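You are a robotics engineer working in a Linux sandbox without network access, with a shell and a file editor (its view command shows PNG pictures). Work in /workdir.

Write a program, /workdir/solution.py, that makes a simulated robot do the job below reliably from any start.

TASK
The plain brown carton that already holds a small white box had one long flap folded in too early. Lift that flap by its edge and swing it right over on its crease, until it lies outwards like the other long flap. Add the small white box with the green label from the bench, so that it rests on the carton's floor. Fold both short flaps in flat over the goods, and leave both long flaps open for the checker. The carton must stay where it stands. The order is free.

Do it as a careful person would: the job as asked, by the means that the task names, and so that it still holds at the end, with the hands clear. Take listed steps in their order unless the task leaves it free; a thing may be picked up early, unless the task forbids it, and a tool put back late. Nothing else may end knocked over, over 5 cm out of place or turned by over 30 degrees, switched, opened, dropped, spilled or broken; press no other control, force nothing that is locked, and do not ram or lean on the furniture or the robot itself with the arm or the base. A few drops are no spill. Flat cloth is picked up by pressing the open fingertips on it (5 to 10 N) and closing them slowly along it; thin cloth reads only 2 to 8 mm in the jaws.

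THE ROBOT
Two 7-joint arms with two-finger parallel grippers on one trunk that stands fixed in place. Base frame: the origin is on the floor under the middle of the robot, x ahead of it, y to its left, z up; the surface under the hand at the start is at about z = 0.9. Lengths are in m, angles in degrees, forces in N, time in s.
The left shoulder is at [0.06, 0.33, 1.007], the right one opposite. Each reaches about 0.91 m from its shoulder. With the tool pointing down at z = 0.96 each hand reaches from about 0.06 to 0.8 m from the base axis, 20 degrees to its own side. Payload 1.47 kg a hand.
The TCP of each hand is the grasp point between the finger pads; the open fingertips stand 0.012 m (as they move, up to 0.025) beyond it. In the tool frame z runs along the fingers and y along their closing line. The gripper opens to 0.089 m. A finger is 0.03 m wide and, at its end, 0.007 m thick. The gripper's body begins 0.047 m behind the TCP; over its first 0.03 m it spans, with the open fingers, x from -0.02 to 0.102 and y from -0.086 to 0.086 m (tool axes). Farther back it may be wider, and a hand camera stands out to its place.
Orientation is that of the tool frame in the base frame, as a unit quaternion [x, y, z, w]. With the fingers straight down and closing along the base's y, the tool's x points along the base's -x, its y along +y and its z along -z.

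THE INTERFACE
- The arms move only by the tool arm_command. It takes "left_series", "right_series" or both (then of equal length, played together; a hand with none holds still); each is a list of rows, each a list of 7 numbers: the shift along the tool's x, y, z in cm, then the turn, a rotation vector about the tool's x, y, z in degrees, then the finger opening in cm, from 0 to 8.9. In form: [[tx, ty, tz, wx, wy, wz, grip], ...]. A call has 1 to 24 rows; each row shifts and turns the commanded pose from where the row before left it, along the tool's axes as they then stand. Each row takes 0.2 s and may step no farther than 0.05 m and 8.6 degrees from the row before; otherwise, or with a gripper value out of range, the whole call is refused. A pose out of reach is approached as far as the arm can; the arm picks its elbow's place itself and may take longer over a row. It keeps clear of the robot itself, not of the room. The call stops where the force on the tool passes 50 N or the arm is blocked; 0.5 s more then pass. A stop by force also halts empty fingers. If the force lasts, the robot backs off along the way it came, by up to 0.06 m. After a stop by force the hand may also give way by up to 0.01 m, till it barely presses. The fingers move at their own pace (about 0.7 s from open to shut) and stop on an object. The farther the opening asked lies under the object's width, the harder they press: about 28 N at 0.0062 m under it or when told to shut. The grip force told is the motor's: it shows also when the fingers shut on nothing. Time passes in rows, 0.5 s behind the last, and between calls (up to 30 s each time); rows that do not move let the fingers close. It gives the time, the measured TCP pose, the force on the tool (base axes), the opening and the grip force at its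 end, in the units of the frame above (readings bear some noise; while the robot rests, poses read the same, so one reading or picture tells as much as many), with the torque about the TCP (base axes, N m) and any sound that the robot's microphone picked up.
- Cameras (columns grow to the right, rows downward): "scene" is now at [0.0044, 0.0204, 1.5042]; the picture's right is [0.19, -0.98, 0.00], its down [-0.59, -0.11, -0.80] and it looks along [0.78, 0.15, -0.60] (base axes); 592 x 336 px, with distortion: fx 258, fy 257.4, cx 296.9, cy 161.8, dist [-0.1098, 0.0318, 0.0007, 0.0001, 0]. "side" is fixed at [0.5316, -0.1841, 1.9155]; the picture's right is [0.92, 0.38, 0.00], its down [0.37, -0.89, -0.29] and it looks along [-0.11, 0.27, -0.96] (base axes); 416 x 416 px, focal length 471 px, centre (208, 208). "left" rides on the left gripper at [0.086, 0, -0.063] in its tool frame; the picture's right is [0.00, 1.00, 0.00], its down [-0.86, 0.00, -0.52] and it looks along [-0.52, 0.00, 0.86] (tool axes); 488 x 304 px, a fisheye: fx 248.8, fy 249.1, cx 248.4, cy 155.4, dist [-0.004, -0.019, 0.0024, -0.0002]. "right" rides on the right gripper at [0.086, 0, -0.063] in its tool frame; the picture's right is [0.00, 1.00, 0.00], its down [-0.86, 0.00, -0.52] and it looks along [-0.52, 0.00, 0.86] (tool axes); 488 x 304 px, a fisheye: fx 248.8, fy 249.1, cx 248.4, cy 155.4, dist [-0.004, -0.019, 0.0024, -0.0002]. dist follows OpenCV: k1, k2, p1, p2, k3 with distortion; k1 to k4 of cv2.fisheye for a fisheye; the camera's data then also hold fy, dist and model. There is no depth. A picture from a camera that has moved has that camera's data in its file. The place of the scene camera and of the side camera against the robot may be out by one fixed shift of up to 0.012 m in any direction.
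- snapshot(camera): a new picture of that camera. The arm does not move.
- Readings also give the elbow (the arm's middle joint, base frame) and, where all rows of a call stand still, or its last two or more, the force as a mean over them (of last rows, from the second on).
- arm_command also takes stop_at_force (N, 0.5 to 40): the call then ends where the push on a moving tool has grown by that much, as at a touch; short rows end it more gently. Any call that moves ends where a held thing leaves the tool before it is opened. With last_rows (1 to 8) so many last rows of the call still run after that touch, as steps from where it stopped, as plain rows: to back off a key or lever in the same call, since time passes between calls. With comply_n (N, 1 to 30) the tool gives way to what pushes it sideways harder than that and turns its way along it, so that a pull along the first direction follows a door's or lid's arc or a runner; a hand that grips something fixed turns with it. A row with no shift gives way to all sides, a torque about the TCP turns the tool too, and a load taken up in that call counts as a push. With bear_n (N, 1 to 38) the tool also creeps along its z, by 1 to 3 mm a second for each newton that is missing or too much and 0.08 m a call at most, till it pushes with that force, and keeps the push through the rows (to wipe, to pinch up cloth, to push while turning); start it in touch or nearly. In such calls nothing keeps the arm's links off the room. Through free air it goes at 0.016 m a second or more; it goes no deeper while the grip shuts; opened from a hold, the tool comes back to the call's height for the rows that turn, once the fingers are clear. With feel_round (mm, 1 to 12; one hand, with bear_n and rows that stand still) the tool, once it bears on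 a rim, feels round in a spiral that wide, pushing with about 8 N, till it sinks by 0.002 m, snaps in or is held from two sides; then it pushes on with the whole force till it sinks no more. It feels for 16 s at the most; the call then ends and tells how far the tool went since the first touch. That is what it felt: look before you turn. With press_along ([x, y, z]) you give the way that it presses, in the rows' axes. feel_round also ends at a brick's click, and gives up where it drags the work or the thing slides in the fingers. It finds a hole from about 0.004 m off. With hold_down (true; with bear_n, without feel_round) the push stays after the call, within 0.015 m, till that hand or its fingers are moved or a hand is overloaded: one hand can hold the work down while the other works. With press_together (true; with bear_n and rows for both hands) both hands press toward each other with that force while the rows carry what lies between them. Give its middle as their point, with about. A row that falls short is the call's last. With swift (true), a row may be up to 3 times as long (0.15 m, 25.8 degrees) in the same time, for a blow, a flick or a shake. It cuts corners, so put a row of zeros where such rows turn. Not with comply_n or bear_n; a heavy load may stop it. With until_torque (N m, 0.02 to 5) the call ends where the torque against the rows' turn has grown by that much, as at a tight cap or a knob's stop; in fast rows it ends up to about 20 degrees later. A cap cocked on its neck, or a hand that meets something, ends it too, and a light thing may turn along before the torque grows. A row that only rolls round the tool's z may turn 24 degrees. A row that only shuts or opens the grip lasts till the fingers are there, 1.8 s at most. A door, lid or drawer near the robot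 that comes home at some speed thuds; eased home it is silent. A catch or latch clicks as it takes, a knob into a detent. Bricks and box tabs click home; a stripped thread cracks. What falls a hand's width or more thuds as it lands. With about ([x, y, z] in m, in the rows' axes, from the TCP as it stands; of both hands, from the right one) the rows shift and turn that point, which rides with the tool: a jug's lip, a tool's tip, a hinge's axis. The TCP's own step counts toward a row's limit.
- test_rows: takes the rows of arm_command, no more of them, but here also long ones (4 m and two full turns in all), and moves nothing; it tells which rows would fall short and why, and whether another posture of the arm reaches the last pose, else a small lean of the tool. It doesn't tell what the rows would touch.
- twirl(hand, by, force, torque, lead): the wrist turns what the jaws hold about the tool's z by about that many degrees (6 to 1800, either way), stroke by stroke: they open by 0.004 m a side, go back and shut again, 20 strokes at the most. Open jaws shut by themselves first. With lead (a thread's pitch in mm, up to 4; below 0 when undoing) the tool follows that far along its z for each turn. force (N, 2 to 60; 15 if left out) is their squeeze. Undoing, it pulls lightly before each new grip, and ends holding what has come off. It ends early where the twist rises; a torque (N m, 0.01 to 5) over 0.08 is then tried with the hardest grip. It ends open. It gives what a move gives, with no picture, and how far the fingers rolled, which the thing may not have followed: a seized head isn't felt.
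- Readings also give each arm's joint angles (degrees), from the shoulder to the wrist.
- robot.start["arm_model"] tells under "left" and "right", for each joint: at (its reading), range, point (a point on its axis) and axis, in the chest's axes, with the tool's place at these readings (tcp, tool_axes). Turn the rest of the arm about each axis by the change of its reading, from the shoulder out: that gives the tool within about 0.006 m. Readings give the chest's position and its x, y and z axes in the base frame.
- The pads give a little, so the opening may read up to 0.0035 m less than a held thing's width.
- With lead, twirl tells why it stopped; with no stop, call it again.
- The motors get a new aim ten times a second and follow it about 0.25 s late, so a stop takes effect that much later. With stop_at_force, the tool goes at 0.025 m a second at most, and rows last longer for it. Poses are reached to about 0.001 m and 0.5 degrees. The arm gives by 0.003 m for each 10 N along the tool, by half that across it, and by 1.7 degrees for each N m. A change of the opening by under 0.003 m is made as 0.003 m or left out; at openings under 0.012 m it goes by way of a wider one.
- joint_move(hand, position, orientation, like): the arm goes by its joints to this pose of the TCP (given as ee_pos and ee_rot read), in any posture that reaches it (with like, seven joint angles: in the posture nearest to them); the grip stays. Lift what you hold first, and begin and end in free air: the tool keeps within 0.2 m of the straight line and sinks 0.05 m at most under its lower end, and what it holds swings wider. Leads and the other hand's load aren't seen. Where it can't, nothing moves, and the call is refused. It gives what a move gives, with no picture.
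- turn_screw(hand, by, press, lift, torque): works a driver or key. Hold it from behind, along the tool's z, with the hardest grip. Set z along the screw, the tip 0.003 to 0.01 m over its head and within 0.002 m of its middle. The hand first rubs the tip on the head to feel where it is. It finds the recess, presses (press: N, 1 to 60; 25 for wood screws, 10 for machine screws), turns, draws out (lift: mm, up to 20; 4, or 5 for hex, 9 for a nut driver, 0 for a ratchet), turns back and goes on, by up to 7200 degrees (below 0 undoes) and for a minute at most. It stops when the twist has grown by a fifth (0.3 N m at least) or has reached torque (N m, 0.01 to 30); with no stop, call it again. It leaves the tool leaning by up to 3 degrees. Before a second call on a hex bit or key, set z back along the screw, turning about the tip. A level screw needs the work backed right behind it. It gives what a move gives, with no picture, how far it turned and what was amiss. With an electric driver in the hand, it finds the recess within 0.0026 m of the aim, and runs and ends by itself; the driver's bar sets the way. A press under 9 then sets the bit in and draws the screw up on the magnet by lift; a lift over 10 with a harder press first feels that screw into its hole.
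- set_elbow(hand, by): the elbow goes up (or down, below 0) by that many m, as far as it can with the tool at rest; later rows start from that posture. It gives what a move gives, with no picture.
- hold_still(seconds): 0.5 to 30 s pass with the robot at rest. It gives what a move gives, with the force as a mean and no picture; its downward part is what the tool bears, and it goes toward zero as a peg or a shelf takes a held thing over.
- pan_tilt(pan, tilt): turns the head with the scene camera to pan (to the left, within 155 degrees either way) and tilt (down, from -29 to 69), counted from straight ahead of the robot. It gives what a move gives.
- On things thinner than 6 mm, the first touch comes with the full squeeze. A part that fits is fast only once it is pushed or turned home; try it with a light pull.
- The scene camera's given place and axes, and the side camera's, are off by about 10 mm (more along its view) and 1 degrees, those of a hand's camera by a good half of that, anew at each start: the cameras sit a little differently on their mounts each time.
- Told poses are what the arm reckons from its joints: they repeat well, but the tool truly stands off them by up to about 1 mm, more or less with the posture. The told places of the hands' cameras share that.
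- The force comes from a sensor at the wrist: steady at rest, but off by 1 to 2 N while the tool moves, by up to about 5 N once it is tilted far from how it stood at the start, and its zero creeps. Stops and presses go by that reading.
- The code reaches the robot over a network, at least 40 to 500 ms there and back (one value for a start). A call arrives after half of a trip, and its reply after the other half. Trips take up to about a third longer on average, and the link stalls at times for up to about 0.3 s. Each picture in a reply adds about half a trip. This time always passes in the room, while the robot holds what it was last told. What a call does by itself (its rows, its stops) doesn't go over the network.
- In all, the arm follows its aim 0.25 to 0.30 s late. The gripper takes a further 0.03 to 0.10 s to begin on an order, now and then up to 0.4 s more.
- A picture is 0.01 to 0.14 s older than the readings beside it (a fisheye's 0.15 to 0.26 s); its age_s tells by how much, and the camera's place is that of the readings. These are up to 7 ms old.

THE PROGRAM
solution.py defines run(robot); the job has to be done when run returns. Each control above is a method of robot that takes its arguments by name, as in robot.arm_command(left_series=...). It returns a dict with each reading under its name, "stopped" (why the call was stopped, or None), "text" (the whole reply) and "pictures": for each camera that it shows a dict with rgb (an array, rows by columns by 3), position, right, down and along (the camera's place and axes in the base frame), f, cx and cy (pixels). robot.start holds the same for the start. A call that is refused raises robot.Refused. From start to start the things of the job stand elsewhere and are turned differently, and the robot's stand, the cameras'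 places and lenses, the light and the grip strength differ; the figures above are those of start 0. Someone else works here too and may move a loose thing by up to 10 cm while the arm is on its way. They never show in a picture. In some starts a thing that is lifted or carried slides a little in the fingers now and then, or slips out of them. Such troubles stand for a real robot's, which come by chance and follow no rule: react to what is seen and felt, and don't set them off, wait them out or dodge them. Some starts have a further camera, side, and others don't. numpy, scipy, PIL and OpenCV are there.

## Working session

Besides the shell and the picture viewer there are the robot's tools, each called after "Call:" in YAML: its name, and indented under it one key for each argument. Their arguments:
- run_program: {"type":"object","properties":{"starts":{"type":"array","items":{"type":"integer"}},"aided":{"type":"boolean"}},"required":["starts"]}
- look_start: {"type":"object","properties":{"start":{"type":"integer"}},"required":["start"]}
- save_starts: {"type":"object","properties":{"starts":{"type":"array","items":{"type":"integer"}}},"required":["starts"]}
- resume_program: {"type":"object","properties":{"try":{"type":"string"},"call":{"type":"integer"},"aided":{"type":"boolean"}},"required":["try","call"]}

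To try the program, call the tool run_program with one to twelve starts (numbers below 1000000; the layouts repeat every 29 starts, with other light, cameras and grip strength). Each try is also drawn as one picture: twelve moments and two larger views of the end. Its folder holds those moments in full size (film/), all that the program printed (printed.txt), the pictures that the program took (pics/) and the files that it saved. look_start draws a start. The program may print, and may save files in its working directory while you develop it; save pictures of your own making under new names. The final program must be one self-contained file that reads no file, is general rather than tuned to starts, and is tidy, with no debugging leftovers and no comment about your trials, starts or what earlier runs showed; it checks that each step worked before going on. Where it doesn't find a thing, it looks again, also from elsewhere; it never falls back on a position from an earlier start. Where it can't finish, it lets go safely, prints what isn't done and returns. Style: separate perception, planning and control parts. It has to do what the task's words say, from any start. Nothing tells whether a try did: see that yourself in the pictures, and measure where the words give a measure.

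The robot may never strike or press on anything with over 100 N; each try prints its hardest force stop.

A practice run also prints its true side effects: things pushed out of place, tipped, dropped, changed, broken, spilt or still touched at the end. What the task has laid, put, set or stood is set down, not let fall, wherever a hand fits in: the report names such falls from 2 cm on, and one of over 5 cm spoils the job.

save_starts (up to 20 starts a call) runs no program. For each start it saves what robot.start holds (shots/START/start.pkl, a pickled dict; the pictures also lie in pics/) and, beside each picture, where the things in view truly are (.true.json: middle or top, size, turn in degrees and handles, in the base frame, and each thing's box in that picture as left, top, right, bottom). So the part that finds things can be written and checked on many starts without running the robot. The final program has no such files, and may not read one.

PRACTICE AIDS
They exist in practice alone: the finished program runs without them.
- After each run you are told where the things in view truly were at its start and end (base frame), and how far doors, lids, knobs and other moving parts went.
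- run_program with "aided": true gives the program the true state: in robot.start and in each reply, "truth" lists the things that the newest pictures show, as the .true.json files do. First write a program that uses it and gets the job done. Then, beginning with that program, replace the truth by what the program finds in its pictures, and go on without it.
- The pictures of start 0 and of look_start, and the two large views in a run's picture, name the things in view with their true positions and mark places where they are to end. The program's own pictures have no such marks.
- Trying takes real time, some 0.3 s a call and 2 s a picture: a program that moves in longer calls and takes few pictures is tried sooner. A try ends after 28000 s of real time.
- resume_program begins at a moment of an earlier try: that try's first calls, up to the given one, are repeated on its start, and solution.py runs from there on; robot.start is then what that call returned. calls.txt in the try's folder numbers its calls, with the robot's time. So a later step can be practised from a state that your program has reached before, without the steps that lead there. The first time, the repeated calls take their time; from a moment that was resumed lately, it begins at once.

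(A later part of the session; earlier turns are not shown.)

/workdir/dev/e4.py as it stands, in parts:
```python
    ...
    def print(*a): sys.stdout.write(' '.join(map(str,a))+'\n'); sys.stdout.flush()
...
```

```bash
cd /workdir; ls; ls src dev; wc -l src/*.py; cat src/a_geometry.py
```

```text
dev
dump.py
mont.py
pics
runs
shots
solution.py
src
start0
v
dev:
cam.py
data.py
e1.py
e2.py
e3.py
e4.py
lib0.py
showlog.py
t1.py
t2.py
t3.py
t4.py
t5.py
t6.py

src:
a_geometry.py
b_fit.py
c_find.py
  183 src/a_geometry.py
  227 src/b_fit.py
  120 src/c_find.py
  530 total
"""Open the carton's folded-in long flap, add the small white box, fold the short flaps.

Parts: shapes (carton, boxes and hand as cuboids), perception (fitting these shapes to
pictures), planning (grips, paths and flap strokes), control (the arms) and the job itself.
Lengths are in m and angles in degrees; places are in the base frame.
"""
from dataclasses import dataclass, replace
from functools import cached_property
from itertools import product

import cv2
import numpy as np
from scipy import ndimage
from scipy.spatial.transform import Rotation

# ----------------------------------------------------------------------------- shapes

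UP = np.array([0.0, 0.0, 1.0])
BENCH_Z = 0.9
CARD = 0.004                                # thickness of the card
CARTON_HALF = np.array([0.085, 0.12])       # across and along the carton, outside
RIM = 0.106
FLAP_LENGTH = 0.0808
BOX_SIZE = (0.09, 0.065, 0.05)              # the box to add
BOX_STANCES = (BOX_SIZE, (0.09, 0.05, 0.065), (0.065, 0.05, 0.09))
GOODS_SIZE = (0.1, 0.07, 0.06)              # the box that is in the carton already

# Flap name: (way inwards in the carton's axes, crease from the middle, crease height, half width)
FLAPS = {
    "front": (np.array([1.0, 0.0, 0.0]), 0.083, 0.108, 0.1185),
    "back": (np.array([-1.0, 0.0, 0.0]), 0.083, 0.108, 0.1185),
    "left": (np.array([0.0, -1.0, 0.0]), 0.118, 0.103, 0.0783),
    "right": (np.array([0.0, 1.0, 0.0]), 0.118, 0.103, 0.0783),
}
LONG_FLAPS, SHORT_FLAPS = ("front", "back"), ("left", "right")


def turn(axis, degrees):
    return Rotation.from_rotvec(np.radians(degrees) * np.eye(3)["xyz".index(axis)]).as_matrix()


def heading(vector):
    return np.degrees(np.arctan2(vector[1], vector[0]))


def norm(vectors):
    return np.linalg.norm(vectors, axis=-1)


@dataclass
class Pose:
    place: np.ndarray
    axes: np.ndarray

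    def to_base(self, points):
        return self.place + np.asarray(points) @ self.axes.T

    def to_local(self, points):
        return (np.asarray(points) - self.place) @ self.axes

    def shifted(self, shift):
        return replace(self, place=self.place + shift)

    def carry(self, local):
        """A pose or block given in this pose's frame, in the base frame."""
        return replace(local, place=self.to_base(local.place), axes=self.axes @ local.axes)

    def relative(self, other):
        """A pose or block of the base frame, in this pose's frame."""
        return replace(other, place=self.to_local(other.place), axes=self.axes.T @ other.axes)


@dataclass
class Block(Pose):
    half: np.ndarray

    @classmethod
    def between(cls, low, high):
        low, high = np.array(low, float), np.array(high, float)
        return cls((low + high) / 2, np.eye(3), np.abs(high - low) / 2)

    def grown(self, by):
        return replace(self, half=self.half + by)

    def corners(self):
        return self.to_base(self.half * np.array(list(product((-1, 1), repeat=3))))

    def distance(self, points):
        """Signed distance of points from the surface."""
        over = np.abs(self.to_local(points)) - self.half
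        return norm(np.maximum(over, 0)) + np.minimum(over.max(-1), 0)

    def hides(self, eye, points):
        """Whether the lines of sight from eye pass through the block before they end at points."""
        start = self.to_local(eye)
        way = self.to_local(points) - start
        way = np.where(np.abs(way) < 1e-9, 1e-9, way)
        near, far = (-self.half - start) / way, (self.half - start) / way
        enter, leave = np.minimum(near, far).max(-1), np.maximum(near, far).min(-1)
        return (enter < leave) & (enter < 1) & (leave > 0)

    def surface(self, spacing):
        """Points on the surface, edges and corners included."""
        ticks = [np.linspace(-1, 1, int(np.ceil(2 * h / spacing)) + 1) for h in self.half]
        grid = np.stack(np.meshgrid(*ticks), -1).reshape(-1, 3)
        return self.to_base(grid[np.abs(grid).max(1) == 1] * self.half)


@dataclass
class Carton:
    """Its frame lies on the bench, x across the carton and away from the robot.

    A flap's angle is 0 where it lies flat inwards and 180 where it lies flat outwards.
    """
    place: np.ndarray
    yaw: float
    angles: dict

    @property
    def pose(self):
        return Pose(self.place, turn("z", self.yaw))

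    def flap_frame(self, name, angle):
        """At the crease's middle: x to the flap's edge, z the way that it opens."""
        inwards, offset, height, _ = FLAPS[name]
        cos, sin = np.cos(np.radians(angle)), np.sin(np.radians(angle))
        axes = np.column_stack([cos * inwards + sin * UP, np.cross(UP, inwards), cos * UP - sin * inwards])
        return self.pose.carry(Pose(height * UP - offset * inwards, axes))

    def flap(self, name):
        width = FLAPS[name][3]
        sheet = Block.between((0, -width, -CARD / 2), (FLAP_LENGTH, width, CARD / 2))
        return self.flap_frame(name, self.angles[name]).carry(sheet)

    def walls(self):
        (x, y), pose, low = CARTON_HALF, self.pose, FLAPS["left"][2] - CARD / 2
        walls = [Block.between((s * x, -y, 0), (s * (x - CARD), y, RIM)) for s in (-1, 1)]
        walls += [Block.between((-x, s * y, 0), (x, s * (y - CARD), low)) for s in (-1, 1)]
        return [pose.carry(wall) for wall in walls]

    def blocks(self):
        return [self.flap(name) for name in FLAPS] + self.walls()

    def contains(self, points):
        return np.all(np.abs(self.pose.to_local(points)[..., :2]) < CARTON_HALF, axis=-1)


def standing_box(x, y, floor, yaw, size):
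    return Block(np.array([x, y, floor + size[2] / 2]), turn("z", yaw), np.array(size) / 2)


def fingertip_reach(opening):
    """How far the fingertips stand beyond the TCP: they swing on links."""
    return np.sqrt(0.055 ** 2 - (opening / 2 - 0.009) ** 2) - 0.03


def finger_blocks(opening):
    """Both fingers with their links, in the tool frame."""
    pad, tip = opening / 2, fingertip_reach(opening)
    knuckle = np.array([0, np.interp(opening, (0, 0.065, 0.089), (0.052, 0.079, 0.0865)),
                        np.interp(opening, (0, 0.065, 0.089), (-0.037, -0.056, -0.067))])
    blocks = []
    for side in (-1, 1):
        mirror = np.array([1, side, 1])
        blocks.append(Block.between(mirror * (-0.015, pad, tip), mirror * (0.015, pad + 0.007, tip - 0.014)))
        blocks.append(Block.between(mirror * (-0.015, pad, tip - 0.014), mirror * (0.015, pad + 0.015, tip - 0.045)))
        joint = np.array([0, pad + 0.034, tip - 0.059])
        for start, end, width in (((0, pad + 0.015, tip - 0.038), joint, 0.012), (joint, knuckle, 0.007),
                                  (knuckle, (0, 0.045, -0.09), 0.007)):
            start, end = mirror * start, mirror * end
            along = (end - start) / norm(end - start)
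            inwards = side * np.cross(along, (1, 0, 0)) * -1
            blocks.append(Block((start + end) / 2 + 0.005 * inwards,
                                np.column_stack([(1, 0, 0), np.cross(along, (1, 0, 0)), along]),
                                np.array([width, 0.005, norm(end - start) / 2])))
    return blocks


HAND_BODY = [Block.between((-0.022, -0.052, -0.047), (0.022, 0.052, -0.08)),
             Block.between((-0.038, -0.05, -0.08), (0.038, 0.05, -0.2)),
             Block.between((-0.056, -0.017, -0.075), (-0.03, 0.017, -0.125)),
             Block.between((0.066, -0.017, -0.05), (0.108, 0.017, -0.1)),
             Block.between((0.038, -0.008, -0.085), (0.08, 0.008, -0.125))]
```

```bash
cd /workdir; cat src/b_fit.py; cat src/c_find.py
```

```text
# ----------------------------------------------------------------------------- perception

MOUNT_SPREAD = {"scene": np.array([0.01] * 3 + [0.015] * 3),
                "left": np.array([0.004] * 3 + [0.007] * 3),
                "right": np.array([0.004] * 3 + [0.007] * 3)}
FAINT_EDGE, CLEAR_EDGE = 0.02, 0.08         # change of colour per pixel, relative to the brightness


class View:
    """One picture with its camera. mounts holds each camera's shift and turn on its mount."""

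    def __init__(self, name, picture, mounts, fingers=()):
        self.name, self.picture, self.mounts, self.fingers = name, picture, mounts, list(fingers)
        self.rgb = cv2.GaussianBlur(picture["rgb"].astype(np.float32), (0, 0), 0.7)
        self.told = Pose(np.array(picture["position"], float),
                         np.column_stack([picture["right"], picture["down"], picture["along"]]))

    def camera(self, mount=None):
        mount = self.mounts[self.name] if mount is None else mount
        return self.told.carry(Pose(mount[:3], Rotation.from_rotvec(mount[3:]).as_matrix()))

    def project(self, points, mount=None):
        picture = self.picture
        x, y, z = np.moveaxis(self.camera(mount).to_local(points), -1, 0)
        k = picture.get("dist", np.zeros(5))
        if picture.get("model") == "fisheye":
            radius = np.hypot(x, y) + 1e-9
            angle = np.arctan2(radius, z)
            sq = np.minimum(angle, 1.5) ** 2
            scale = angle * (1 + sq * (k[0] + sq * (k[1] + sq * (k[2] + sq * k[3])))) / radius
            x, y = x * scale, y * scale
        else:
            x, y = x / np.maximum(z, 1e-3), y / np.maximum(z, 1e-3)
            sq = np.minimum(x * x + y * y, 2.5)
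            scale = 1 + sq * (k[0] + sq * (k[1] + sq * k[4]))
            x, y = (x * scale + 2 * k[2] * x * y + k[3] * (sq + 2 * x * x),
                    y * scale + 2 * k[3] * x * y + k[2] * (sq + 2 * y * y))
        return np.stack([picture["cx"] + picture["f"] * x,
                         picture["cy"] + picture.get("fy", picture["f"]) * y], -1)

    def project_edges(self, points, tangents):
        """The points' pixels, and the edges' directions there."""
        pixels = self.project(points)
        ways = self.project(points + 0.002 * tangents) - pixels
        return pixels, ways / (norm(ways)[..., None] + 1e-9)

    def framed(self, pixels, border=3):
        """Whether pixels lie in the picture, clear of a fisheye's dark corners."""
        size = np.array(self.rgb.shape[1::-1])
        inside = np.all((pixels > border) & (pixels < size - 1 - border), axis=-1)
        if self.picture.get("model") == "fisheye":
            inside &= norm(pixels - size / 2) < 0.52 * size[0]
        return inside

    def sees(self, points, blocks=()):
        eye = self.camera().place
        seen = self.framed(self.project(points))
        for block in list(blocks) + self.fingers:
            seen &= ~block.hides(eye, points)
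        return seen

    @cached_property
    def colours(self):
        """Masks of the colours that matter, judged against the bench's wood in the same picture."""
        red, green, blue = np.moveaxis(np.log(self.rgb + 8), -1, 0)
        tone = np.stack([red - blue, red - green, green], -1)
        woody = tone[(np.abs(tone[..., 0] - 0.7) < 0.3) & (np.abs(tone[..., 1] - 0.23) < 0.16)]
        if len(woody) < 500:
            woody = np.array([[0.67, 0.24, 5.0]])
        wood = np.median(woody[woody[:, 2] >= np.percentile(woody[:, 2], 50)], axis=0)
        warmth, redness, light = np.moveaxis(tone - wood, -1, 0)
        masks = {"wood": (warmth > -0.2) & (warmth < 0.35) & (np.abs(redness - 0.02) < 0.11) & (light > -0.8),
                 "card": (np.abs(warmth + 0.07) < 0.22) & (np.abs(redness - 0.02) < 0.1) & (light < -0.15),
                 "white": (np.abs(warmth + 0.52) < 0.26) & (np.abs(redness + 0.17) < 0.14) & (light > -1.1),
                 "green": (redness < -0.4) & (warmth - redness < -0.25) & (warmth - redness > -0.55)}
        return {name: mask.astype(np.float32) for name, mask in masks.items()}

    @cached_property
    def edge_field(self):
        """The blurred direction of edges, as cosine and sine of twice their angle."""
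        level = norm(self.rgb)[..., None] + 40
        down, right = (part / level for part in np.gradient(self.rgb, axis=(0, 1)))
        field = np.stack([np.sum(down * down - right * right, -1), -2 * np.sum(down * right, -1)], -1)
        field /= norm(field)[..., None] + (2 * FAINT_EDGE) ** 2
        return cv2.GaussianBlur(field.astype(np.float32), (0, 0), 2.0)

    def shows(self, colour, points):
        return sample(self.colours[colour], self.project(points))

    def sweep(self, blocks, shifts, spacing):
        """For each shift of the blocks, roughly how well their silhouettes lie on edges."""
        total, count = np.zeros(len(shifts)), np.zeros(len(shifts))
        for block in blocks:
            local, ways, signs = edge_points(block, spacing)
            rows, columns = np.nonzero(on_silhouette(block, signs, self.camera().place - shifts))
            pixels, ways = self.project_edges(block.to_base(local)[columns] + shifts[rows],
                                              (ways @ block.axes.T)[columns])
            doubled = np.stack([ways[:, 0] ** 2 - ways[:, 1] ** 2, 2 * ways[:, 0] * ways[:, 1]], -1)
            total += np.bincount(rows, np.sum(sample(self.edge_field, pixels) * doubled, -1)
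                                 * self.framed(pixels), len(shifts))
            count += np.bincount(rows, minlength=len(shifts))
        return total / np.maximum(count, 1)


def sample(image, pixels):
    """Values of an image at pixels (any shape by 2), linearly interpolated."""
    flat = pixels.reshape(-1, 2).astype(np.float32)
    padded = np.pad(flat, ((0, 1024 - len(flat) % 1024), (0, 0))).reshape(-1, 1024, 2)
    values = cv2.remap(image, padded, None, cv2.INTER_LINEAR, borderMode=cv2.BORDER_REPLICATE)
    return values.reshape(-1, *image.shape[2:])[:len(flat)].reshape(*pixels.shape[:-1], *image.shape[2:])


def edge_points(block, spacing):
    """Points on a block's edges in its own frame, the edges' directions, and the faces that meet there."""
    local, ways, signs = [], [], []
    for along, first, second in product(np.flatnonzero(block.half > CARD), (-1, 1), (-1, 1)):
        count = max(2, int(2 * block.half[along] / spacing))
        ticks = ((np.arange(count) + 0.5) / count * 2 - 1) * 0.95
        way, sign = np.zeros((count, 3)), np.zeros((count, 3))
        way[:, along], sign[:, (along + 1) % 3], sign[:, (along + 2) % 3] = 1, first, second
        local.append((sign + ticks[:, None] * way) * block.half)
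        ways.append(way)
        signs.append(sign)
    return np.vstack(local), np.vstack(ways), np.vstack(signs)


def on_silhouette(block, signs, eyes):
    """An edge is on the silhouette where just one of its two faces is turned to the eye."""
    return np.sum(signs * block.to_local(eyes)[..., None, :] > block.half, axis=-1) == 1


@dataclass
class Outline:
    """Points on the edges that some blocks show in a view, each in its own block's frame."""
    view: View
    owner: np.ndarray
    local: np.ndarray
    points: np.ndarray
    tangents: np.ndarray

    @classmethod
    def of(cls, view, blocks, screens=(), spacing=0.008, hinged=False):
        """screens may hide edges; of hinged blocks the edge at -x, the crease, is left out."""
        eye = view.camera().place
        parts = []
        for index, block in enumerate(blocks):
            local, ways, signs = edge_points(block, spacing)
            keep = on_silhouette(block, signs, eye) & ~(hinged & (signs[:, 0] < 0))
            parts.append((np.full(keep.sum(), index), local[keep], block.to_base(local[keep]),
                          ways[keep] @ block.axes.T))
        owner, local, points, tangents = (np.concatenate(part) for part in zip(*parts))
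        keep = view.sees(points, [block.grown(-0.0005) for block in blocks] + list(screens))
        return cls(view, owner[keep], local[keep], points[keep], tangents[keep])

    def placed(self, blocks):
        places, axes = np.array([b.place for b in blocks]), np.array([b.axes for b in blocks])
        return places[self.owner] + np.einsum("nij,nj->ni", axes[self.owner], self.local)

    def match(self, search):
        """For each point the picture's edge within search (m): pixel, normal, miss (px), contrast."""
        pixels, ways = self.view.project_edges(self.points, self.tangents)
        normals = np.stack([-ways[:, 1], ways[:, 0]], -1)
        span = np.maximum(2.0, search * self.view.picture["f"] / norm(self.points - self.view.camera().place))
        steps = np.arange(-np.ceil(span.max()) - 2, np.ceil(span.max()) + 3)
        line = pixels[:, None] + steps[:, None] * normals[:, None]
        profile = sum(sample(self.view.rgb, line + t * ways[:, None]) for t in (-1.5, 0, 1.5)) / 3
        contrast = norm(profile[:, 2:] - profile[:, :-2]) / 2 / (norm(profile[:, 1:-1]) + 40)
        before, peak, after, steps = contrast[:, :-2], contrast[:, 1:-1], contrast[:, 2:], steps[2:-2]
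        merit = np.minimum(peak, 2 * CLEAR_EDGE) * np.exp(-(steps / span[:, None]) ** 2)
        merit *= (peak >= before) & (peak > after) & (np.abs(steps) <= span[:, None])
        best = (np.arange(len(merit)), merit.argmax(1))
        bend = np.maximum(2 * peak[best] - before[best] - after[best], 1e-6)
        miss = steps[best[1]] + np.clip((after[best] - before[best]) / (2 * bend), -0.5, 0.5)
        return pixels + miss[:, None] * normals, normals, miss, peak[best] * (merit[best] > 0)

    def support(self, slack=0.0015):
        """For each point, from 0 to 1, how well an edge in the picture bears it out."""
        if not len(self.points):
            return np.zeros(0)
        _, _, miss, contrast = self.match(2 * slack)
        allowed = np.maximum(1.2, slack * self.view.picture["f"] / norm(self.points - self.view.camera().place))
        return np.clip(contrast / FAINT_EDGE - 0.5, 0, 1) * np.exp(-(miss / allowed) ** 2 / 2)


def fit_edges(shape, start, spread, views, searches, calibrate=False):
    """Fits a shape's parameters, and with calibrate also the cameras' mounts, to the edges in views.

    shape(parameters) gives the blocks and the options of Outline.of; spread says how far each
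    parameter may lie from start; searches is the falling series of distances to look for edges.
    """
    names = sorted({view.name for view in views}) if calibrate else []
    mounts, count = views[0].mounts, len(start)
    prior = np.concatenate([start] + [np.zeros(6) for _ in names])
    spread = np.concatenate([spread] + [MOUNT_SPREAD[name] for name in names])
    state = np.concatenate([start] + [mounts[name] for name in names])

    def mount_of(name, values):
        return values[count:].reshape(-1, 6)[names.index(name)] if calibrate else None

    for search in searches:
        blocks, options = shape(state[:count])
        outlines = [o for o in (Outline.of(view, blocks, **options) for view in views) if len(o.points)]
        if not outlines:
            break
        targets, normals, _, contrast = (np.concatenate(part) for part in zip(*(o.match(search) for o in outlines)))
        scale = np.concatenate([np.maximum(0.7, 0.3 * search * o.view.picture["f"]
                                           / norm(o.points - o.view.camera().place)) for o in outlines])

        def misses(values):
            moved = shape(values[:count])[0]
            pixels = np.vstack([o.view.project(o.placed(moved), mount_of(o.view.name, values)) for o in outlines])
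            return np.sum((pixels - targets) * normals, axis=1)

        miss = misses(state)
        slopes = np.column_stack([(misses(state + 0.01 * nudge) - miss) / 0.01 for nudge in np.diag(spread)])
        trust = np.clip((contrast - FAINT_EDGE / 2) / CLEAR_EDGE, 0, 1) / scale ** 2
        step = np.zeros(len(state))
        for softness in (3, 2, 1.5, 1, 1):
            weighted = slopes.T * trust / (1 + ((miss + slopes @ step) / (softness * scale)) ** 2) ** 2
            step = -np.linalg.solve(weighted @ slopes + np.eye(len(state)),
                                    weighted @ miss + (state - prior) / spread)
        state = state + step * spread
        for name in names:
            mounts[name] = mount_of(name, state).copy()
    return state[:count]


WIDE_SEARCH = (0.025, 0.02, 0.015, 0.01, 0.007, 0.005, 0.003, 0.003)
NEAR_SEARCH = (0.008, 0.005, 0.003, 0.003)


def grid(xs, ys, step, z=0.0):
    """Points on a level rectangle."""
    x, y = np.meshgrid(np.arange(xs[0], xs[1], step), np.arange(ys[0], ys[1], step), indexing="ij")
    return np.stack([x, y, np.full_like(x, z)], -1)


def distinct(scored, count, apart):
    """The best things of a list of (score, thing), each more than apart from the better ones."""
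    kept = []
    for _, thing in sorted(scored, key=lambda pair: -pair[0]):
        if len(kept) < count and all(norm(thing.place - other.place) > apart for other in kept):
            kept.append(thing)
    return kept


def carton_outline(view, carton, screens=()):
    return Outline.of(view, [carton.flap(name) for name in FLAPS], carton.walls() + list(screens), hinged=True)


def carton_support(views, carton, screens=()):
    """From 0 to 1, how well the views bear the carton out."""
    support = np.concatenate([carton_outline(view, carton, screens).support() for view in views])
    return support.sum() / max(len(support), 40)


def fit_carton(carton, views, searches, calibrate=False, screens=()):
    def unpack(values):
        return Carton(np.array([values[0], values[1], BENCH_Z]), values[2], dict(zip(FLAPS, values[3:])))

    def shape(values):
        moved = unpack(values)
        return [moved.flap(name) for name in FLAPS], dict(screens=moved.walls() + list(screens), hinged=True)

    start = np.array([*carton.place[:2], carton.yaw] + [carton.angles[name] for name in FLAPS])
    return unpack(fit_edges(shape, start, [0.02, 0.02, 5, 4, 4, 4, 4], views, searches, calibrate))


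def read_flaps(carton, views, screens=()):
    """The carton with each flap at the angle whose edges the views show best."""
    for name in FLAPS:
        others = [carton.flap(other) for other in FLAPS if other != name] + carton.walls() + list(screens)

        def merit(angle):
            flap = replace(carton, angles={name: angle}).flap(name)
            return sum(np.sum(Outline.of(view, [flap], others, 0.012, hinged=True).support(0.002) - 0.45)
                       for view in views)

        best = max([carton.angles[name], *np.arange(0, 191, 3.0)], key=merit)
        carton = replace(carton, angles={**carton.angles, name: best})
    return carton


def find_carton(views, angle_sets):
    """Searches the bench for a carton whose flaps stand about as in one of angle_sets."""
    places = grid((0.3, 0.85), (-0.55, 0.55), 0.012).reshape(-1, 3)
    scored = []
    for yaw, angles in product(np.arange(-42, 43, 7.0), angle_sets):
        carton = Carton(BENCH_Z * UP, yaw, angles)
        flaps = [carton.flap(name) for name in FLAPS]
        spots = np.vstack([flap.to_base([(0, s * 0.7 * flap.half[1], 0) for s in (-1, 0, 1)]) for flap in flaps])
        brown = sum(view.shows("card", places[:, None] + spots).mean(1) for view in views)
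        likely = np.argsort(-brown)[:200]
        scores = brown[likely] * sum(view.sweep(flaps, places[likely], 0.03) for view in views)
        scored += [(scores[k], replace(carton, place=carton.place + places[likely[k]]))
                   for k in np.argsort(-scores)[:3]]
    mounts, results = views[0].mounts, []
    before = dict(mounts)
    for guess in distinct(scored, 4, 0.02):
        carton = fit_carton(guess, views, WIDE_SEARCH, calibrate=True)
        results.append((carton_support(views, carton), carton))
        mounts.update(before)
    return max(results, key=lambda pair: pair[0])


def fit_box(box, views, searches, screens=(), loose=False):
    """A box standing level at a known height, or if loose in any pose near the given one."""
    def unpack(values):
        return replace(box, place=box.place + values[:3], axes=Rotation.from_rotvec(values[3:]).as_matrix() @ box.axes)

    spread = [0.02, 0.02, 0.01, 0.15, 0.15, 0.15] if loose else [0.02, 0.02, 1e-4, 1e-4, 1e-4, 0.2]
    return unpack(fit_edges(lambda values: ([unpack(values)], dict(screens=screens, spacing=0.005)),
                            np.zeros(6), spread, views, searches))


def box_support(views, box, screens=()):
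    """From 0 to 1, how well the views bear out a white box: its outline and its colour."""
    edges, white = [], []
    skin = box.grown(-0.006).surface(0.012)
    for view in views:
        edges.append(Outline.of(view, [box], screens, 0.005).support())
        seen = skin[view.sees(skin, screens)]
        white.append(np.maximum(view.shows("white", seen), view.shows("green", seen)))
    edges, white = np.concatenate(edges), np.concatenate(white)
    return edges.sum() / max(len(edges), 30) * min(1.0, white.sum() / max(len(white), 1) / 0.85)


def find_box(views, places, sizes, screens=(), loose=False):
    """Searches for a white box that stands on one of places: its support, and the box."""
    scored = []
    for size in sizes:
        top = places + (size[2] - 0.01) * UP
        seen = np.array([view.sees(top, screens) for view in views])
        white = np.array([view.shows("white", top) for view in views])
        likely = places[(seen * (white - 0.4)).sum(0) > 0.3]
        for yaw in np.arange(0, 180, 12.0) if len(likely) else ():
            box = standing_box(0, 0, 0, yaw, size)
            spots = box.grown(-0.01).corners()
            scores = sum(view.sweep([box], likely, 0.02) * view.shows("white", likely[:, None] + spots).mean(1)
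                         for view in views)
            scored += [(scores[k], box.shifted(likely[k])) for k in np.argsort(-scores)[:6]]
    guesses = [box for size in sizes for box in
               distinct([pair for pair in scored if np.allclose(2 * pair[1].half, size)], 4, 0.012)]
    boxes = [fit_box(box, views, (0.012,) + NEAR_SEARCH, screens, loose) for box in guesses]
    return max([(box_support(views, box, screens), box) for box in boxes] + [(0.0, None)], key=lambda pair: pair[0])
```

```bash
cd /workdir; cat dev/data.py; cat dev/lib0.py; cat dev/e4.py; cat dev/t6.py; cat mont.py
```

```text
import sys,pickle,glob,time,os
sys.path+=['/workdir','/workdir/dev']
exec(''.join(open(f).read() for f in sorted(glob.glob('/workdir/src/*.py'))),globals())
from mont import mont
np.set_printoptions(precision=3,suppress=True,linewidth=200)
def logs(pat='runs/006_start*'):
    for d in sorted(glob.glob('/workdir/'+pat),key=lambda d:(d.split('start')[0],int(d.split('start')[1]))):
        if os.path.exists(d+'/log.pkl'): yield d.split('/')[-1],pickle.load(open(d+'/log.pkl','rb'))
def tcp(rep,h): return Pose(np.array(rep[h+'_ee_pos']),Rotation.from_quat(rep[h+'_ee_rot']).as_matrix())
def mkview(l,mounts,g=0.008):
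    c=l['cam']; f=[]
    if c!='scene': f=[tcp(l['rep'],c).carry(b).grown(g) for b in finger_blocks(l['rep'][c+'_width'])]
    return View(c,l['pic'],mounts,f)
def zero(): return {n:np.zeros(6) for n in MOUNT_SPREAD}
def tcarton(l):
    T=l['truth']; o=T['order box']
    return Carton(np.array([*o['centre'][:2],0.9]),o['yaw']+90,{n:T['order box %s %s flap'%('long' if n in LONG_FLAPS else 'short',n)]['now'] for n in FLAPS})
def pick(L,tag,cam): return [l for l in L if l['tag']==tag and l['cam']==cam]
def draw(view,outlines,k=2):
    im=cv2.resize(view.picture['rgb'][...,::-1],None,fx=k,fy=k,interpolation=cv2.INTER_CUBIC)
    for o in outlines:
        for p,s in zip(view.project(o.points),o.support()):
            cv2.circle(im,tuple(int(round(((v+0.5)*k-0.5)*16)) for v in p),20,(0,int(255*s),int(255*(1-s))),-1,cv2.LINE_AA,4)
    return im
import json
def shots(rng=range(40)):
    for s in rng:
        d=pickle.load(open(f'/workdir/shots/{s}/start.pkl','rb')); th={}
        for f in glob.glob(f'/workdir/shots/{s}/pics/*.true.json'):
            for t in json.load(open(f))['things']: th[t['name']]=t
        yield s,[dict(tag='start',cam=c,pic=d['pictures'][c],rep=d,truth=th) for c in('scene','left','right')]
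def tbox(l,name='box of cable clips'):
    t=l['truth'][name]; return Block(np.array(t['centre']),turn('z',t['yaw']),np.array(t['size'])/2)
import numpy as np, pickle
from scipy.spatial.transform import Rotation as Rot
np.set_printoptions(precision=4, suppress=True, linewidth=200)
def unit(v):
    v=np.asarray(v,float); return v/np.linalg.norm(v)
def frame(z,x):
    z=unit(z); x=np.asarray(x,float); x=unit(x-z*(x@z)); return np.column_stack([x,np.cross(z,x),z])
def rz(d): return Rot.from_euler('z',d,degrees=True).as_matrix()
def ry(d): return Rot.from_euler('y',d,degrees=True).as_matrix()
def rx(d): return Rot.from_euler('x',d,degrees=True).as_matrix()
DOWN=np.diag([-1.,1,-1])
class Bot:
    def __init__(s,robot):
        s.r=robot; s.last=robot.start; s.grip={h:min(8.9,robot.start[h+'_width']*100) for h in('left','right')}; s.truth={}; s.note(robot.start)
    def note(s,rep):
        if 'left_ee_pos' in rep: s.last=rep
        for t in rep.get('truth',[]) or []:
            if isinstance(t,dict): s.truth[t['name']]=t
        return rep
    def pose(s,h):
        return np.array(s.last[h+'_ee_pos']),Rot.from_quat(s.last[h+'_ee_rot']).as_matrix()
    def rows(s,h,way,step=0.03,turn=7.0):
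        p,R=s.pose(h); out=[]
        for q,Q in way:
            q=np.asarray(q,float)
            rv=Rot.from_matrix(R.T@Q).as_rotvec()
            n=max(1,int(np.ceil(max(np.linalg.norm(q-p)/step,np.degrees(np.linalg.norm(rv))/turn))))
            d=(q-p)/n; dR=Rot.from_rotvec(rv/n).as_matrix()
            for i in range(n):
                out.append([*(R.T@d*100),*np.degrees(rv/n),s.grip[h]]); R=R@dR
            p,R=q,Q
        return [[float(v) for v in r] for r in out]
    def move(s,h,way,grip=None,step=0.03,turn=7.0,**kw):
        if grip is not None: s.grip[h]=grip
        rows=s.rows(h,way,step,turn)
        for i in range(0,len(rows),24):
            rep=s.note(s.r.arm_command(**{h+'_series':rows[i:i+24]},**kw))
            if rep['stopped']: print('STOPPED',rep['stopped']); break
        return rep
    def setgrip(s,h,g):
        s.grip[h]=g
        return s.note(s.r.arm_command(**{h+'_series':[[0,0,0,0,0,0,g]]}))
    def snap(s,c): return s.note(s.r.snapshot(camera=c))
    def show(s,h,tag=''):
        T=s.truth
        fl=[T.get('order box %s flap'%n,{}).get('now') for n in('long back','long front','short left','short right')]
        print(tag,'t',s.last['t'],'p',np.array(s.last[h+'_ee_pos']),'F',s.last[h+'_force'],'w',s.last[h+'_width'],'flaps',fl,'box',T['order box']['centre'],T['order box']['yaw'],T['order box']['tilt'],'J',s.last[h+'_joint angles'])
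def tool(yaw,lean=0):
    # lean>0: fingers lean towards the camera's side (camera looks more steeply)
    return rz(yaw)@DOWN@ry(lean)
def run(robot):
    import sys; sys.stdout=open('out.txt','w')
    def print(*a): sys.stdout.write(' '.join(map(str,a))+'\n'); sys.stdout.flush()
    b=Bot(robot); log=[]
    def snap(tag,*cams):
        for c in cams:
            s=b.snap(c); log.append(dict(tag=tag,cam=c,pic=s['pictures'][c],rep={k:v for k,v in b.last.items() if k not in('pictures',)},truth=dict(b.truth),seen=[t['name'] for t in s['truth']]))
    def cc(tag):
        t=b.truth['box of cable clips']; p,R=b.pose('left')
        print(tag,'t',b.last['t'],'clips',t['centre'],t['yaw'],t['tilt'],'rel',R.T@(np.array(t['centre'])-p),'w',b.last['left_width'],'F',b.last['left_force'],b.last['left_grip_force'],[l for l in b.last['text'].split('\n') if 'sound' in l or 'heard' in l])
    try:
        job(robot,b,snap,cc)
    finally:
        pickle.dump(log,open('log.pkl','wb')); sys.stdout.flush()
def touch(pt,n,Q):
    return (pt-Q[:,2]*0.025+np.clip(4*(n@Q[:,0]),-1,1)*0.015*Q[:,0]+np.clip(4*(n@Q[:,1]),-1,1)*0.007*Q[:,1],Q)
def job(robot,b,snap,cc):
    cc('start')
    b.move('left',[([0.38,0.27,1.27],tool(15,15))],grip=0,step=0.04)
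    b.move('right',[([0.38,-0.27,1.27],tool(-15,15))],grip=0,step=0.04)
    b.note(robot.pan_tilt(pan=8,tilt=45))
    snap('survey','scene','left','right'); cc('survey'); b.show('left'); b.show('right')
    c=np.array(b.truth['order box']['centre']); c[2]=0
    h='right'
    b.move(h,[(c+[-0.11,0,1.24],tool(-10,18))]); snap('viewA','right'); b.show(h,'viewA')
    b.move(h,[(c+[-0.08,-0.05,1.25],tool(-90)),(c+[-0.06,0,1.24],tool(-179.9,30))],grip=0)
    snap('flip','right'); b.show(h,'flip')
    H=c+[0.083,0,1.008]
    def arc(H,u,th,r,off):
        t=np.radians(th); d=np.array(u)*np.cos(t)+[0,0,np.sin(t)]; n=-np.array(u)*np.sin(t)+[0,0,np.cos(t)]
        return H+r*d+off*n,n*np.sign(off)
    u=[-1,0,0]; Q=tool(180,45)
    e0=touch(*arc(H,u,21.6,0.062,-0.012),Q)
    b.move(h,[(e0[0]-Q[:,2]*0.06,Q)]); b.move(h,[e0],step=0.01)
    b.move(h,[touch(*arc(H,u,t,0.062,-0.002),tool(180,np.interp(t,[20,90,181],[45,45,20]))) for t in np.linspace(21,181,24)])
    b.show(h,'swung')
    p,R=b.pose(h); b.move(h,[(p+[-0.02,0,0.08],R),(c+[-0.06,0,1.24],tool(180,30))])
    snap('opened','right','scene'); b.show(h,'opened')
    b.move(h,[([0.42,-0.42,1.27],tool(-150,15))]); b.show(h,'parked')
    h='left'
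    b.move(h,[(c+[0,0.05,1.24],tool(90,15))]); snap('calib','left'); b.show(h,'calib'); cc('calib')
    b.move(h,[([0.38,0.27,1.27],tool(15,15))])
    for attempt in range(3):
        snap('seek','left','scene'); cc('seek')
        for k in range(3):
            t=b.truth['box of cable clips']; q=np.array(t['centre']); yaw=t['yaw']%180; top=t['foot_top_z'][1]
            p,R=b.pose(h)
            b.move(h,[((p+[q[0],q[1],1.2])/2,tool(yaw/2)),([q[0],q[1],top+0.14],tool(yaw))] if k==0 else [([q[0],q[1],top+0.14],tool(yaw))],grip=8.2)
            snap('hover','left'); cc('hover')
            if np.linalg.norm(np.array(b.truth['box of cable clips']['centre'])-q)<0.003: break
        b.move(h,[([q[0],q[1],top+0.05],tool(yaw))])
        rep=b.move(h,[([q[0],q[1],top+0.002],tool(yaw))],step=0.01,stop_at_force=6)
        snap('down','left'); cc('down')
        if rep['stopped'] or np.linalg.norm(np.array(b.truth['box of cable clips']['centre'])-q)>0.005:
            b.move(h,[([q[0],q[1],1.2],tool(yaw))]); continue
        b.setgrip(h,5.0); cc('grip')
        rep=b.move(h,[([q[0],q[1],top+0.03],tool(yaw))],step=0.01); snap('lifted','left'); cc('lifted')
        goal=c+[0,0.053,0]
        ok=not rep['stopped']
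        for w in ([([q[0],q[1],1.14],tool(yaw))],[(goal+[0,0,1.14],tool(90))],[(goal+[0,0,1.075],tool(90))]):
            if not ok: break
            rep=b.move(h,w,step=0.025); cc('carry'); ok=not rep['stopped']
        snap('over','left','scene'); cc('over')
        if not ok or b.last['left_width']<0.055:
            print(rep['text'][:300]); p,R=b.pose(h); b.move(h,[([p[0],p[1],1.2],R),([0.38,0.27,1.27],tool(15,15))],grip=8.9); continue
        b.move(h,[(goal+[0,0,0.985],tool(90))],step=0.01,stop_at_force=5); cc('in')
        b.move(h,[(goal+[0,0,0.953],tool(90))],step=0.002,stop_at_force=4); cc('set'); b.show(h,'set')
        b.setgrip(h,7.5); cc('open')
        b.move(h,[(goal+[0,0,1.0],tool(90))],step=0.01); b.move(h,[(goal+[0,0,1.13],tool(90))]); snap('placed','left'); cc('placed'); b.show(h,'placed')
        break
    for h,s,yaw in(('left',1,0),('right',-1,180)):
        H=c+[0,s*0.118,1.003]; u=[0,-s,0]; Q=tool(yaw)
        st=H+[0,s*0.08,0.05+0.025]
        b.move(h,[(st+[0,0,0.09],Q)],grip=0)
        b.move(h,[(st,Q)]+[touch(*arc(H,u,t,0.055,0.002),Q) for t in np.linspace(90,8,12)],step=0.012)
        b.show(h,'near')
        b.move(h,[touch(*arc(H,u,0,0.055,0.002),Q)[0:1].__add__((Q,)),(touch(*arc(H,u,0,0.055,0.002),Q)[0]-[0,0,0.004],Q)],step=0.0015,stop_at_force=4); b.show(h,'pressed')
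        p,R=b.pose(h); b.move(h,[(p+[0,0,0.1],R),([0.38,0.27,1.27],tool(15,15)) if s>0 else (c+[-0.06,0,1.24],tool(180,30))]); b.show(h,'up')
    snap('end','left','right','scene'); b.show('right','end'); cc('end')
from data import *
SETS=[dict(front=180,back=20,left=125,right=125),dict(front=20,back=180,left=125,right=125)]
for s,L in shots():
    m=zero(); V=[mkview(l,m) for l in L]; T=tcarton(L[0]); t=time.time()
    sup,c=find_carton(V,SETS); t1=time.time()-t
    c=fit_carton(c,V,WIDE_SEARCH,True); t=time.time()
    P=grid((0.15,0.8),(-0.6,0.7),0.01,0.9).reshape(-1,3); P=P[~c.contains(P)]
    bs,b=find_box(V,P,BOX_STANCES,c.blocks()); B=tbox(L[0])
    print(s,'%.2f'%sup,((c.place-T.place)*1000)[:2].round(),'%.1f'%c.yaw,'%.1fs | %.2f'%(t1,bs),((b.place-B.place)*1000).round(),'%.1f'%((heading(b.axes[:,0])-heading(B.axes[:,0])+90)%180-90),'%.1fs'%(time.time()-t))
import cv2,sys,numpy as np
def mont(files,cols,out,scale=1.0,labels=None):
    ims=[cv2.imread(f) if isinstance(f,str) else f for f in files]
    h=max(i.shape[0] for i in ims); w=max(i.shape[1] for i in ims)
    rows=(len(ims)+cols-1)//cols
    M=np.zeros((rows*h,cols*w,3),np.uint8)
    for k,i in enumerate(ims):
        i=i.copy()
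        if labels: cv2.putText(i,str(labels[k]),(3,14),0,0.5,(0,255,255),1)
        M[k//cols*h:k//cols*h+i.shape[0],k%cols*w:k%cols*w+i.shape[1]]=i
    if scale!=1: M=cv2.resize(M,None,fx=scale,fy=scale,interpolation=cv2.INTER_CUBIC if scale>1 else cv2.INTER_AREA)
    cv2.imwrite(out,M)
if __name__=='__main__':
    mont(sys.argv[4:],int(sys.argv[2]),sys.argv[1],float(sys.argv[3]),[f.split('/')[-3]+'/'+f.split('/')[-1] if f.count('/')>1 else f for f in sys.argv[4:]])
```

View /workdir/start0/pics/000_scene.png

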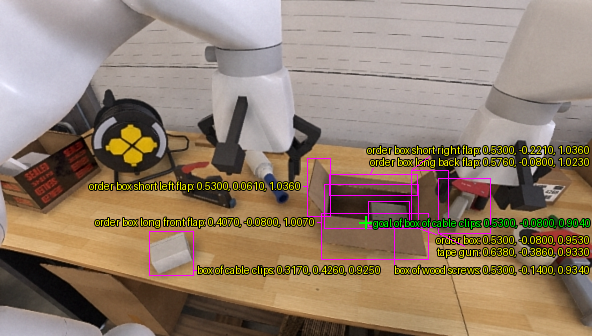

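```bash
cd /workdir; cat dev/showlog.py; python3 dev/showlog.py runs/006_start10/log.pkl 1 survey calib seek hover down lifted over placed; python3 - <<'E'
import pickle
d=pickle.load(open('/workdir/shots/0/start.pkl','rb'))
print(d.keys())
print(d['arm_model'])
print(d['text'][:1500])
E
```

```text
import sys,pickle; sys.path+=['dev','.']
from mont import mont
L=pickle.load(open(sys.argv[1],'rb'))
if len(sys.argv)>3: L=[l for l in L if l['tag'] in sys.argv[3].split(',')]
mont([l['pic']['rgb'][...,::-1] for l in L],3,'v/a.png',float(sys.argv[2]),[l['tag']+' '+l['cam'] for l in L])
dict_keys(['stopped', 'text', 't', 'left_ee_pos', 'left_ee_rot', 'left_force', 'left_ft_torque', 'left_width', 'left_grip_force', 'left_joint angles', 'left_elbow', 'right_ee_pos', 'right_ee_rot', 'right_force', 'right_ft_torque', 'right_width', 'right_grip_force', 'right_joint angles', 'right_elbow', 'chest position', 'chest axes', 'head pan, tilt', 'pictures', 'arm_model'])
{'left': {'at': [48.58, -19.94, -5.37, 84.5, -1.97, 115.43, -137.32], 'range': [[-175.0, 175.0], [-116.0, 118.0], [-175.0, 175.0], [-3.0, 181.0], [-175.0, 175.0], [-95.0, 178.0], [-175.0, 175.0]], 'point': [[0.06, 0.33, 0.0], [0.06, 0.33, 0.0], [-0.0061, 0.4049, 0.2754], [0.0301, 0.3713, 0.2933], [0.2352, 0.186, 0.5098], [0.2352, 0.186, 0.5098], [0.2909, 0.1345, 0.4127]], 'axis': [[0.0, 0.0, -1.0], [0.7499, 0.6616, 0.0], [0.2256, -0.2557, -0.9401], [0.6885, 0.7246, -0.0319], [-0.6645, 0.6126, -0.4279], [0.6781, 0.735, -0.0008], [0.0017, -0.0005, 1.0]], 'slides': [False, False, False, False, False, False, False], 'tcp': [0.2906, 0.1346, 0.2629], 'tool_axes': [[-1.0, 0.0003, 0.0017], [0.0003, 1.0, 0.0005], [-0.0017, 0.0005, -1.0]]}, 'right': {'at': [71.97, -30.42, -27.44, 97.05, -14.41, 109.94, -137.21], 'range': [[-175.0,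 175.0], [-116.0, 118.0], [-175.0, 175.0], [-3.0, 181.0], [-175.0, 175.0], [-95.0, 178.0], [-175.0, 175.0]], 'point': [[0.06, -0.33, 0.0], [0.06, -0.33, 0.0], [0.0141, -0.4711, 0.2527], [0.0495, -0.4404, 0.2763], [0.28, -0.2527, 0.4634], [0.28, -0.2527, 0.4634], [0.3357, -0.2012, 0.3663]], 'axis': [[0.0, 0.0, 1.0], [-0.9509, 0.3095, 0.0], [-0.1567, -0.4815, 0.8623], [-0.7209, 0.6526, 0.2334], [0.6892, 0.6397, 0.3402], [-0.6801, 0.7331, -0.0007], [-0.0002, -0.0011, -1.0]], 'slides': [False, False, False, False, False, False, False], 'tcp': [0.3356, -0.2013, 0.2165], 'tool_axes': [[-1.0, -0.001, 0.0002], [-0.001, 1.0, -0.0011], [-0.0002, -0.0011, -1.0]]}}
t: 0.0
left_ee_pos: [0.2907, 0.1346, 1.27]
left_ee_rot: [0.0, 1.0, 0.0, -0.001]
left_force: [0.0, 0.0, 0.0]
left_ft_torque: [0.0, 0.0, 0.0]
left_width: 0.0887
left_grip_force: 0.1
left_joint angles: [48.6, -19.9, -5.4, 84.5, -2.0, 115.4, -137.3]
left_elbow: [0.0301, 0.371, 1.3]
right_ee_pos: [0.3356, -0.2012, 1.2234]
right_ee_rot: [0.0, 1.0, -0.001, 0.0]
right_force: [0.0, 0.0, 0.0]
right_ft_torque: [0.0, 0.0, 0.0]
right_width: 0.0887
right_grip_force: 0.0
right_joint angles: [72.0, -30.4, -27.4, 97.0, -14.4, 109.9, -137.2]
right_elbow: [0.0491, -0.4399, 1.2831]
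chest position: [-0.0, -0.0002, 1.0071]
chest axes: [[1.0, -0.0002, 0.0], [0.0002, 1.0, 0.0], [0.0, 0.0, 1.0]]
head pan, tilt: [10.9, 37.2]
```

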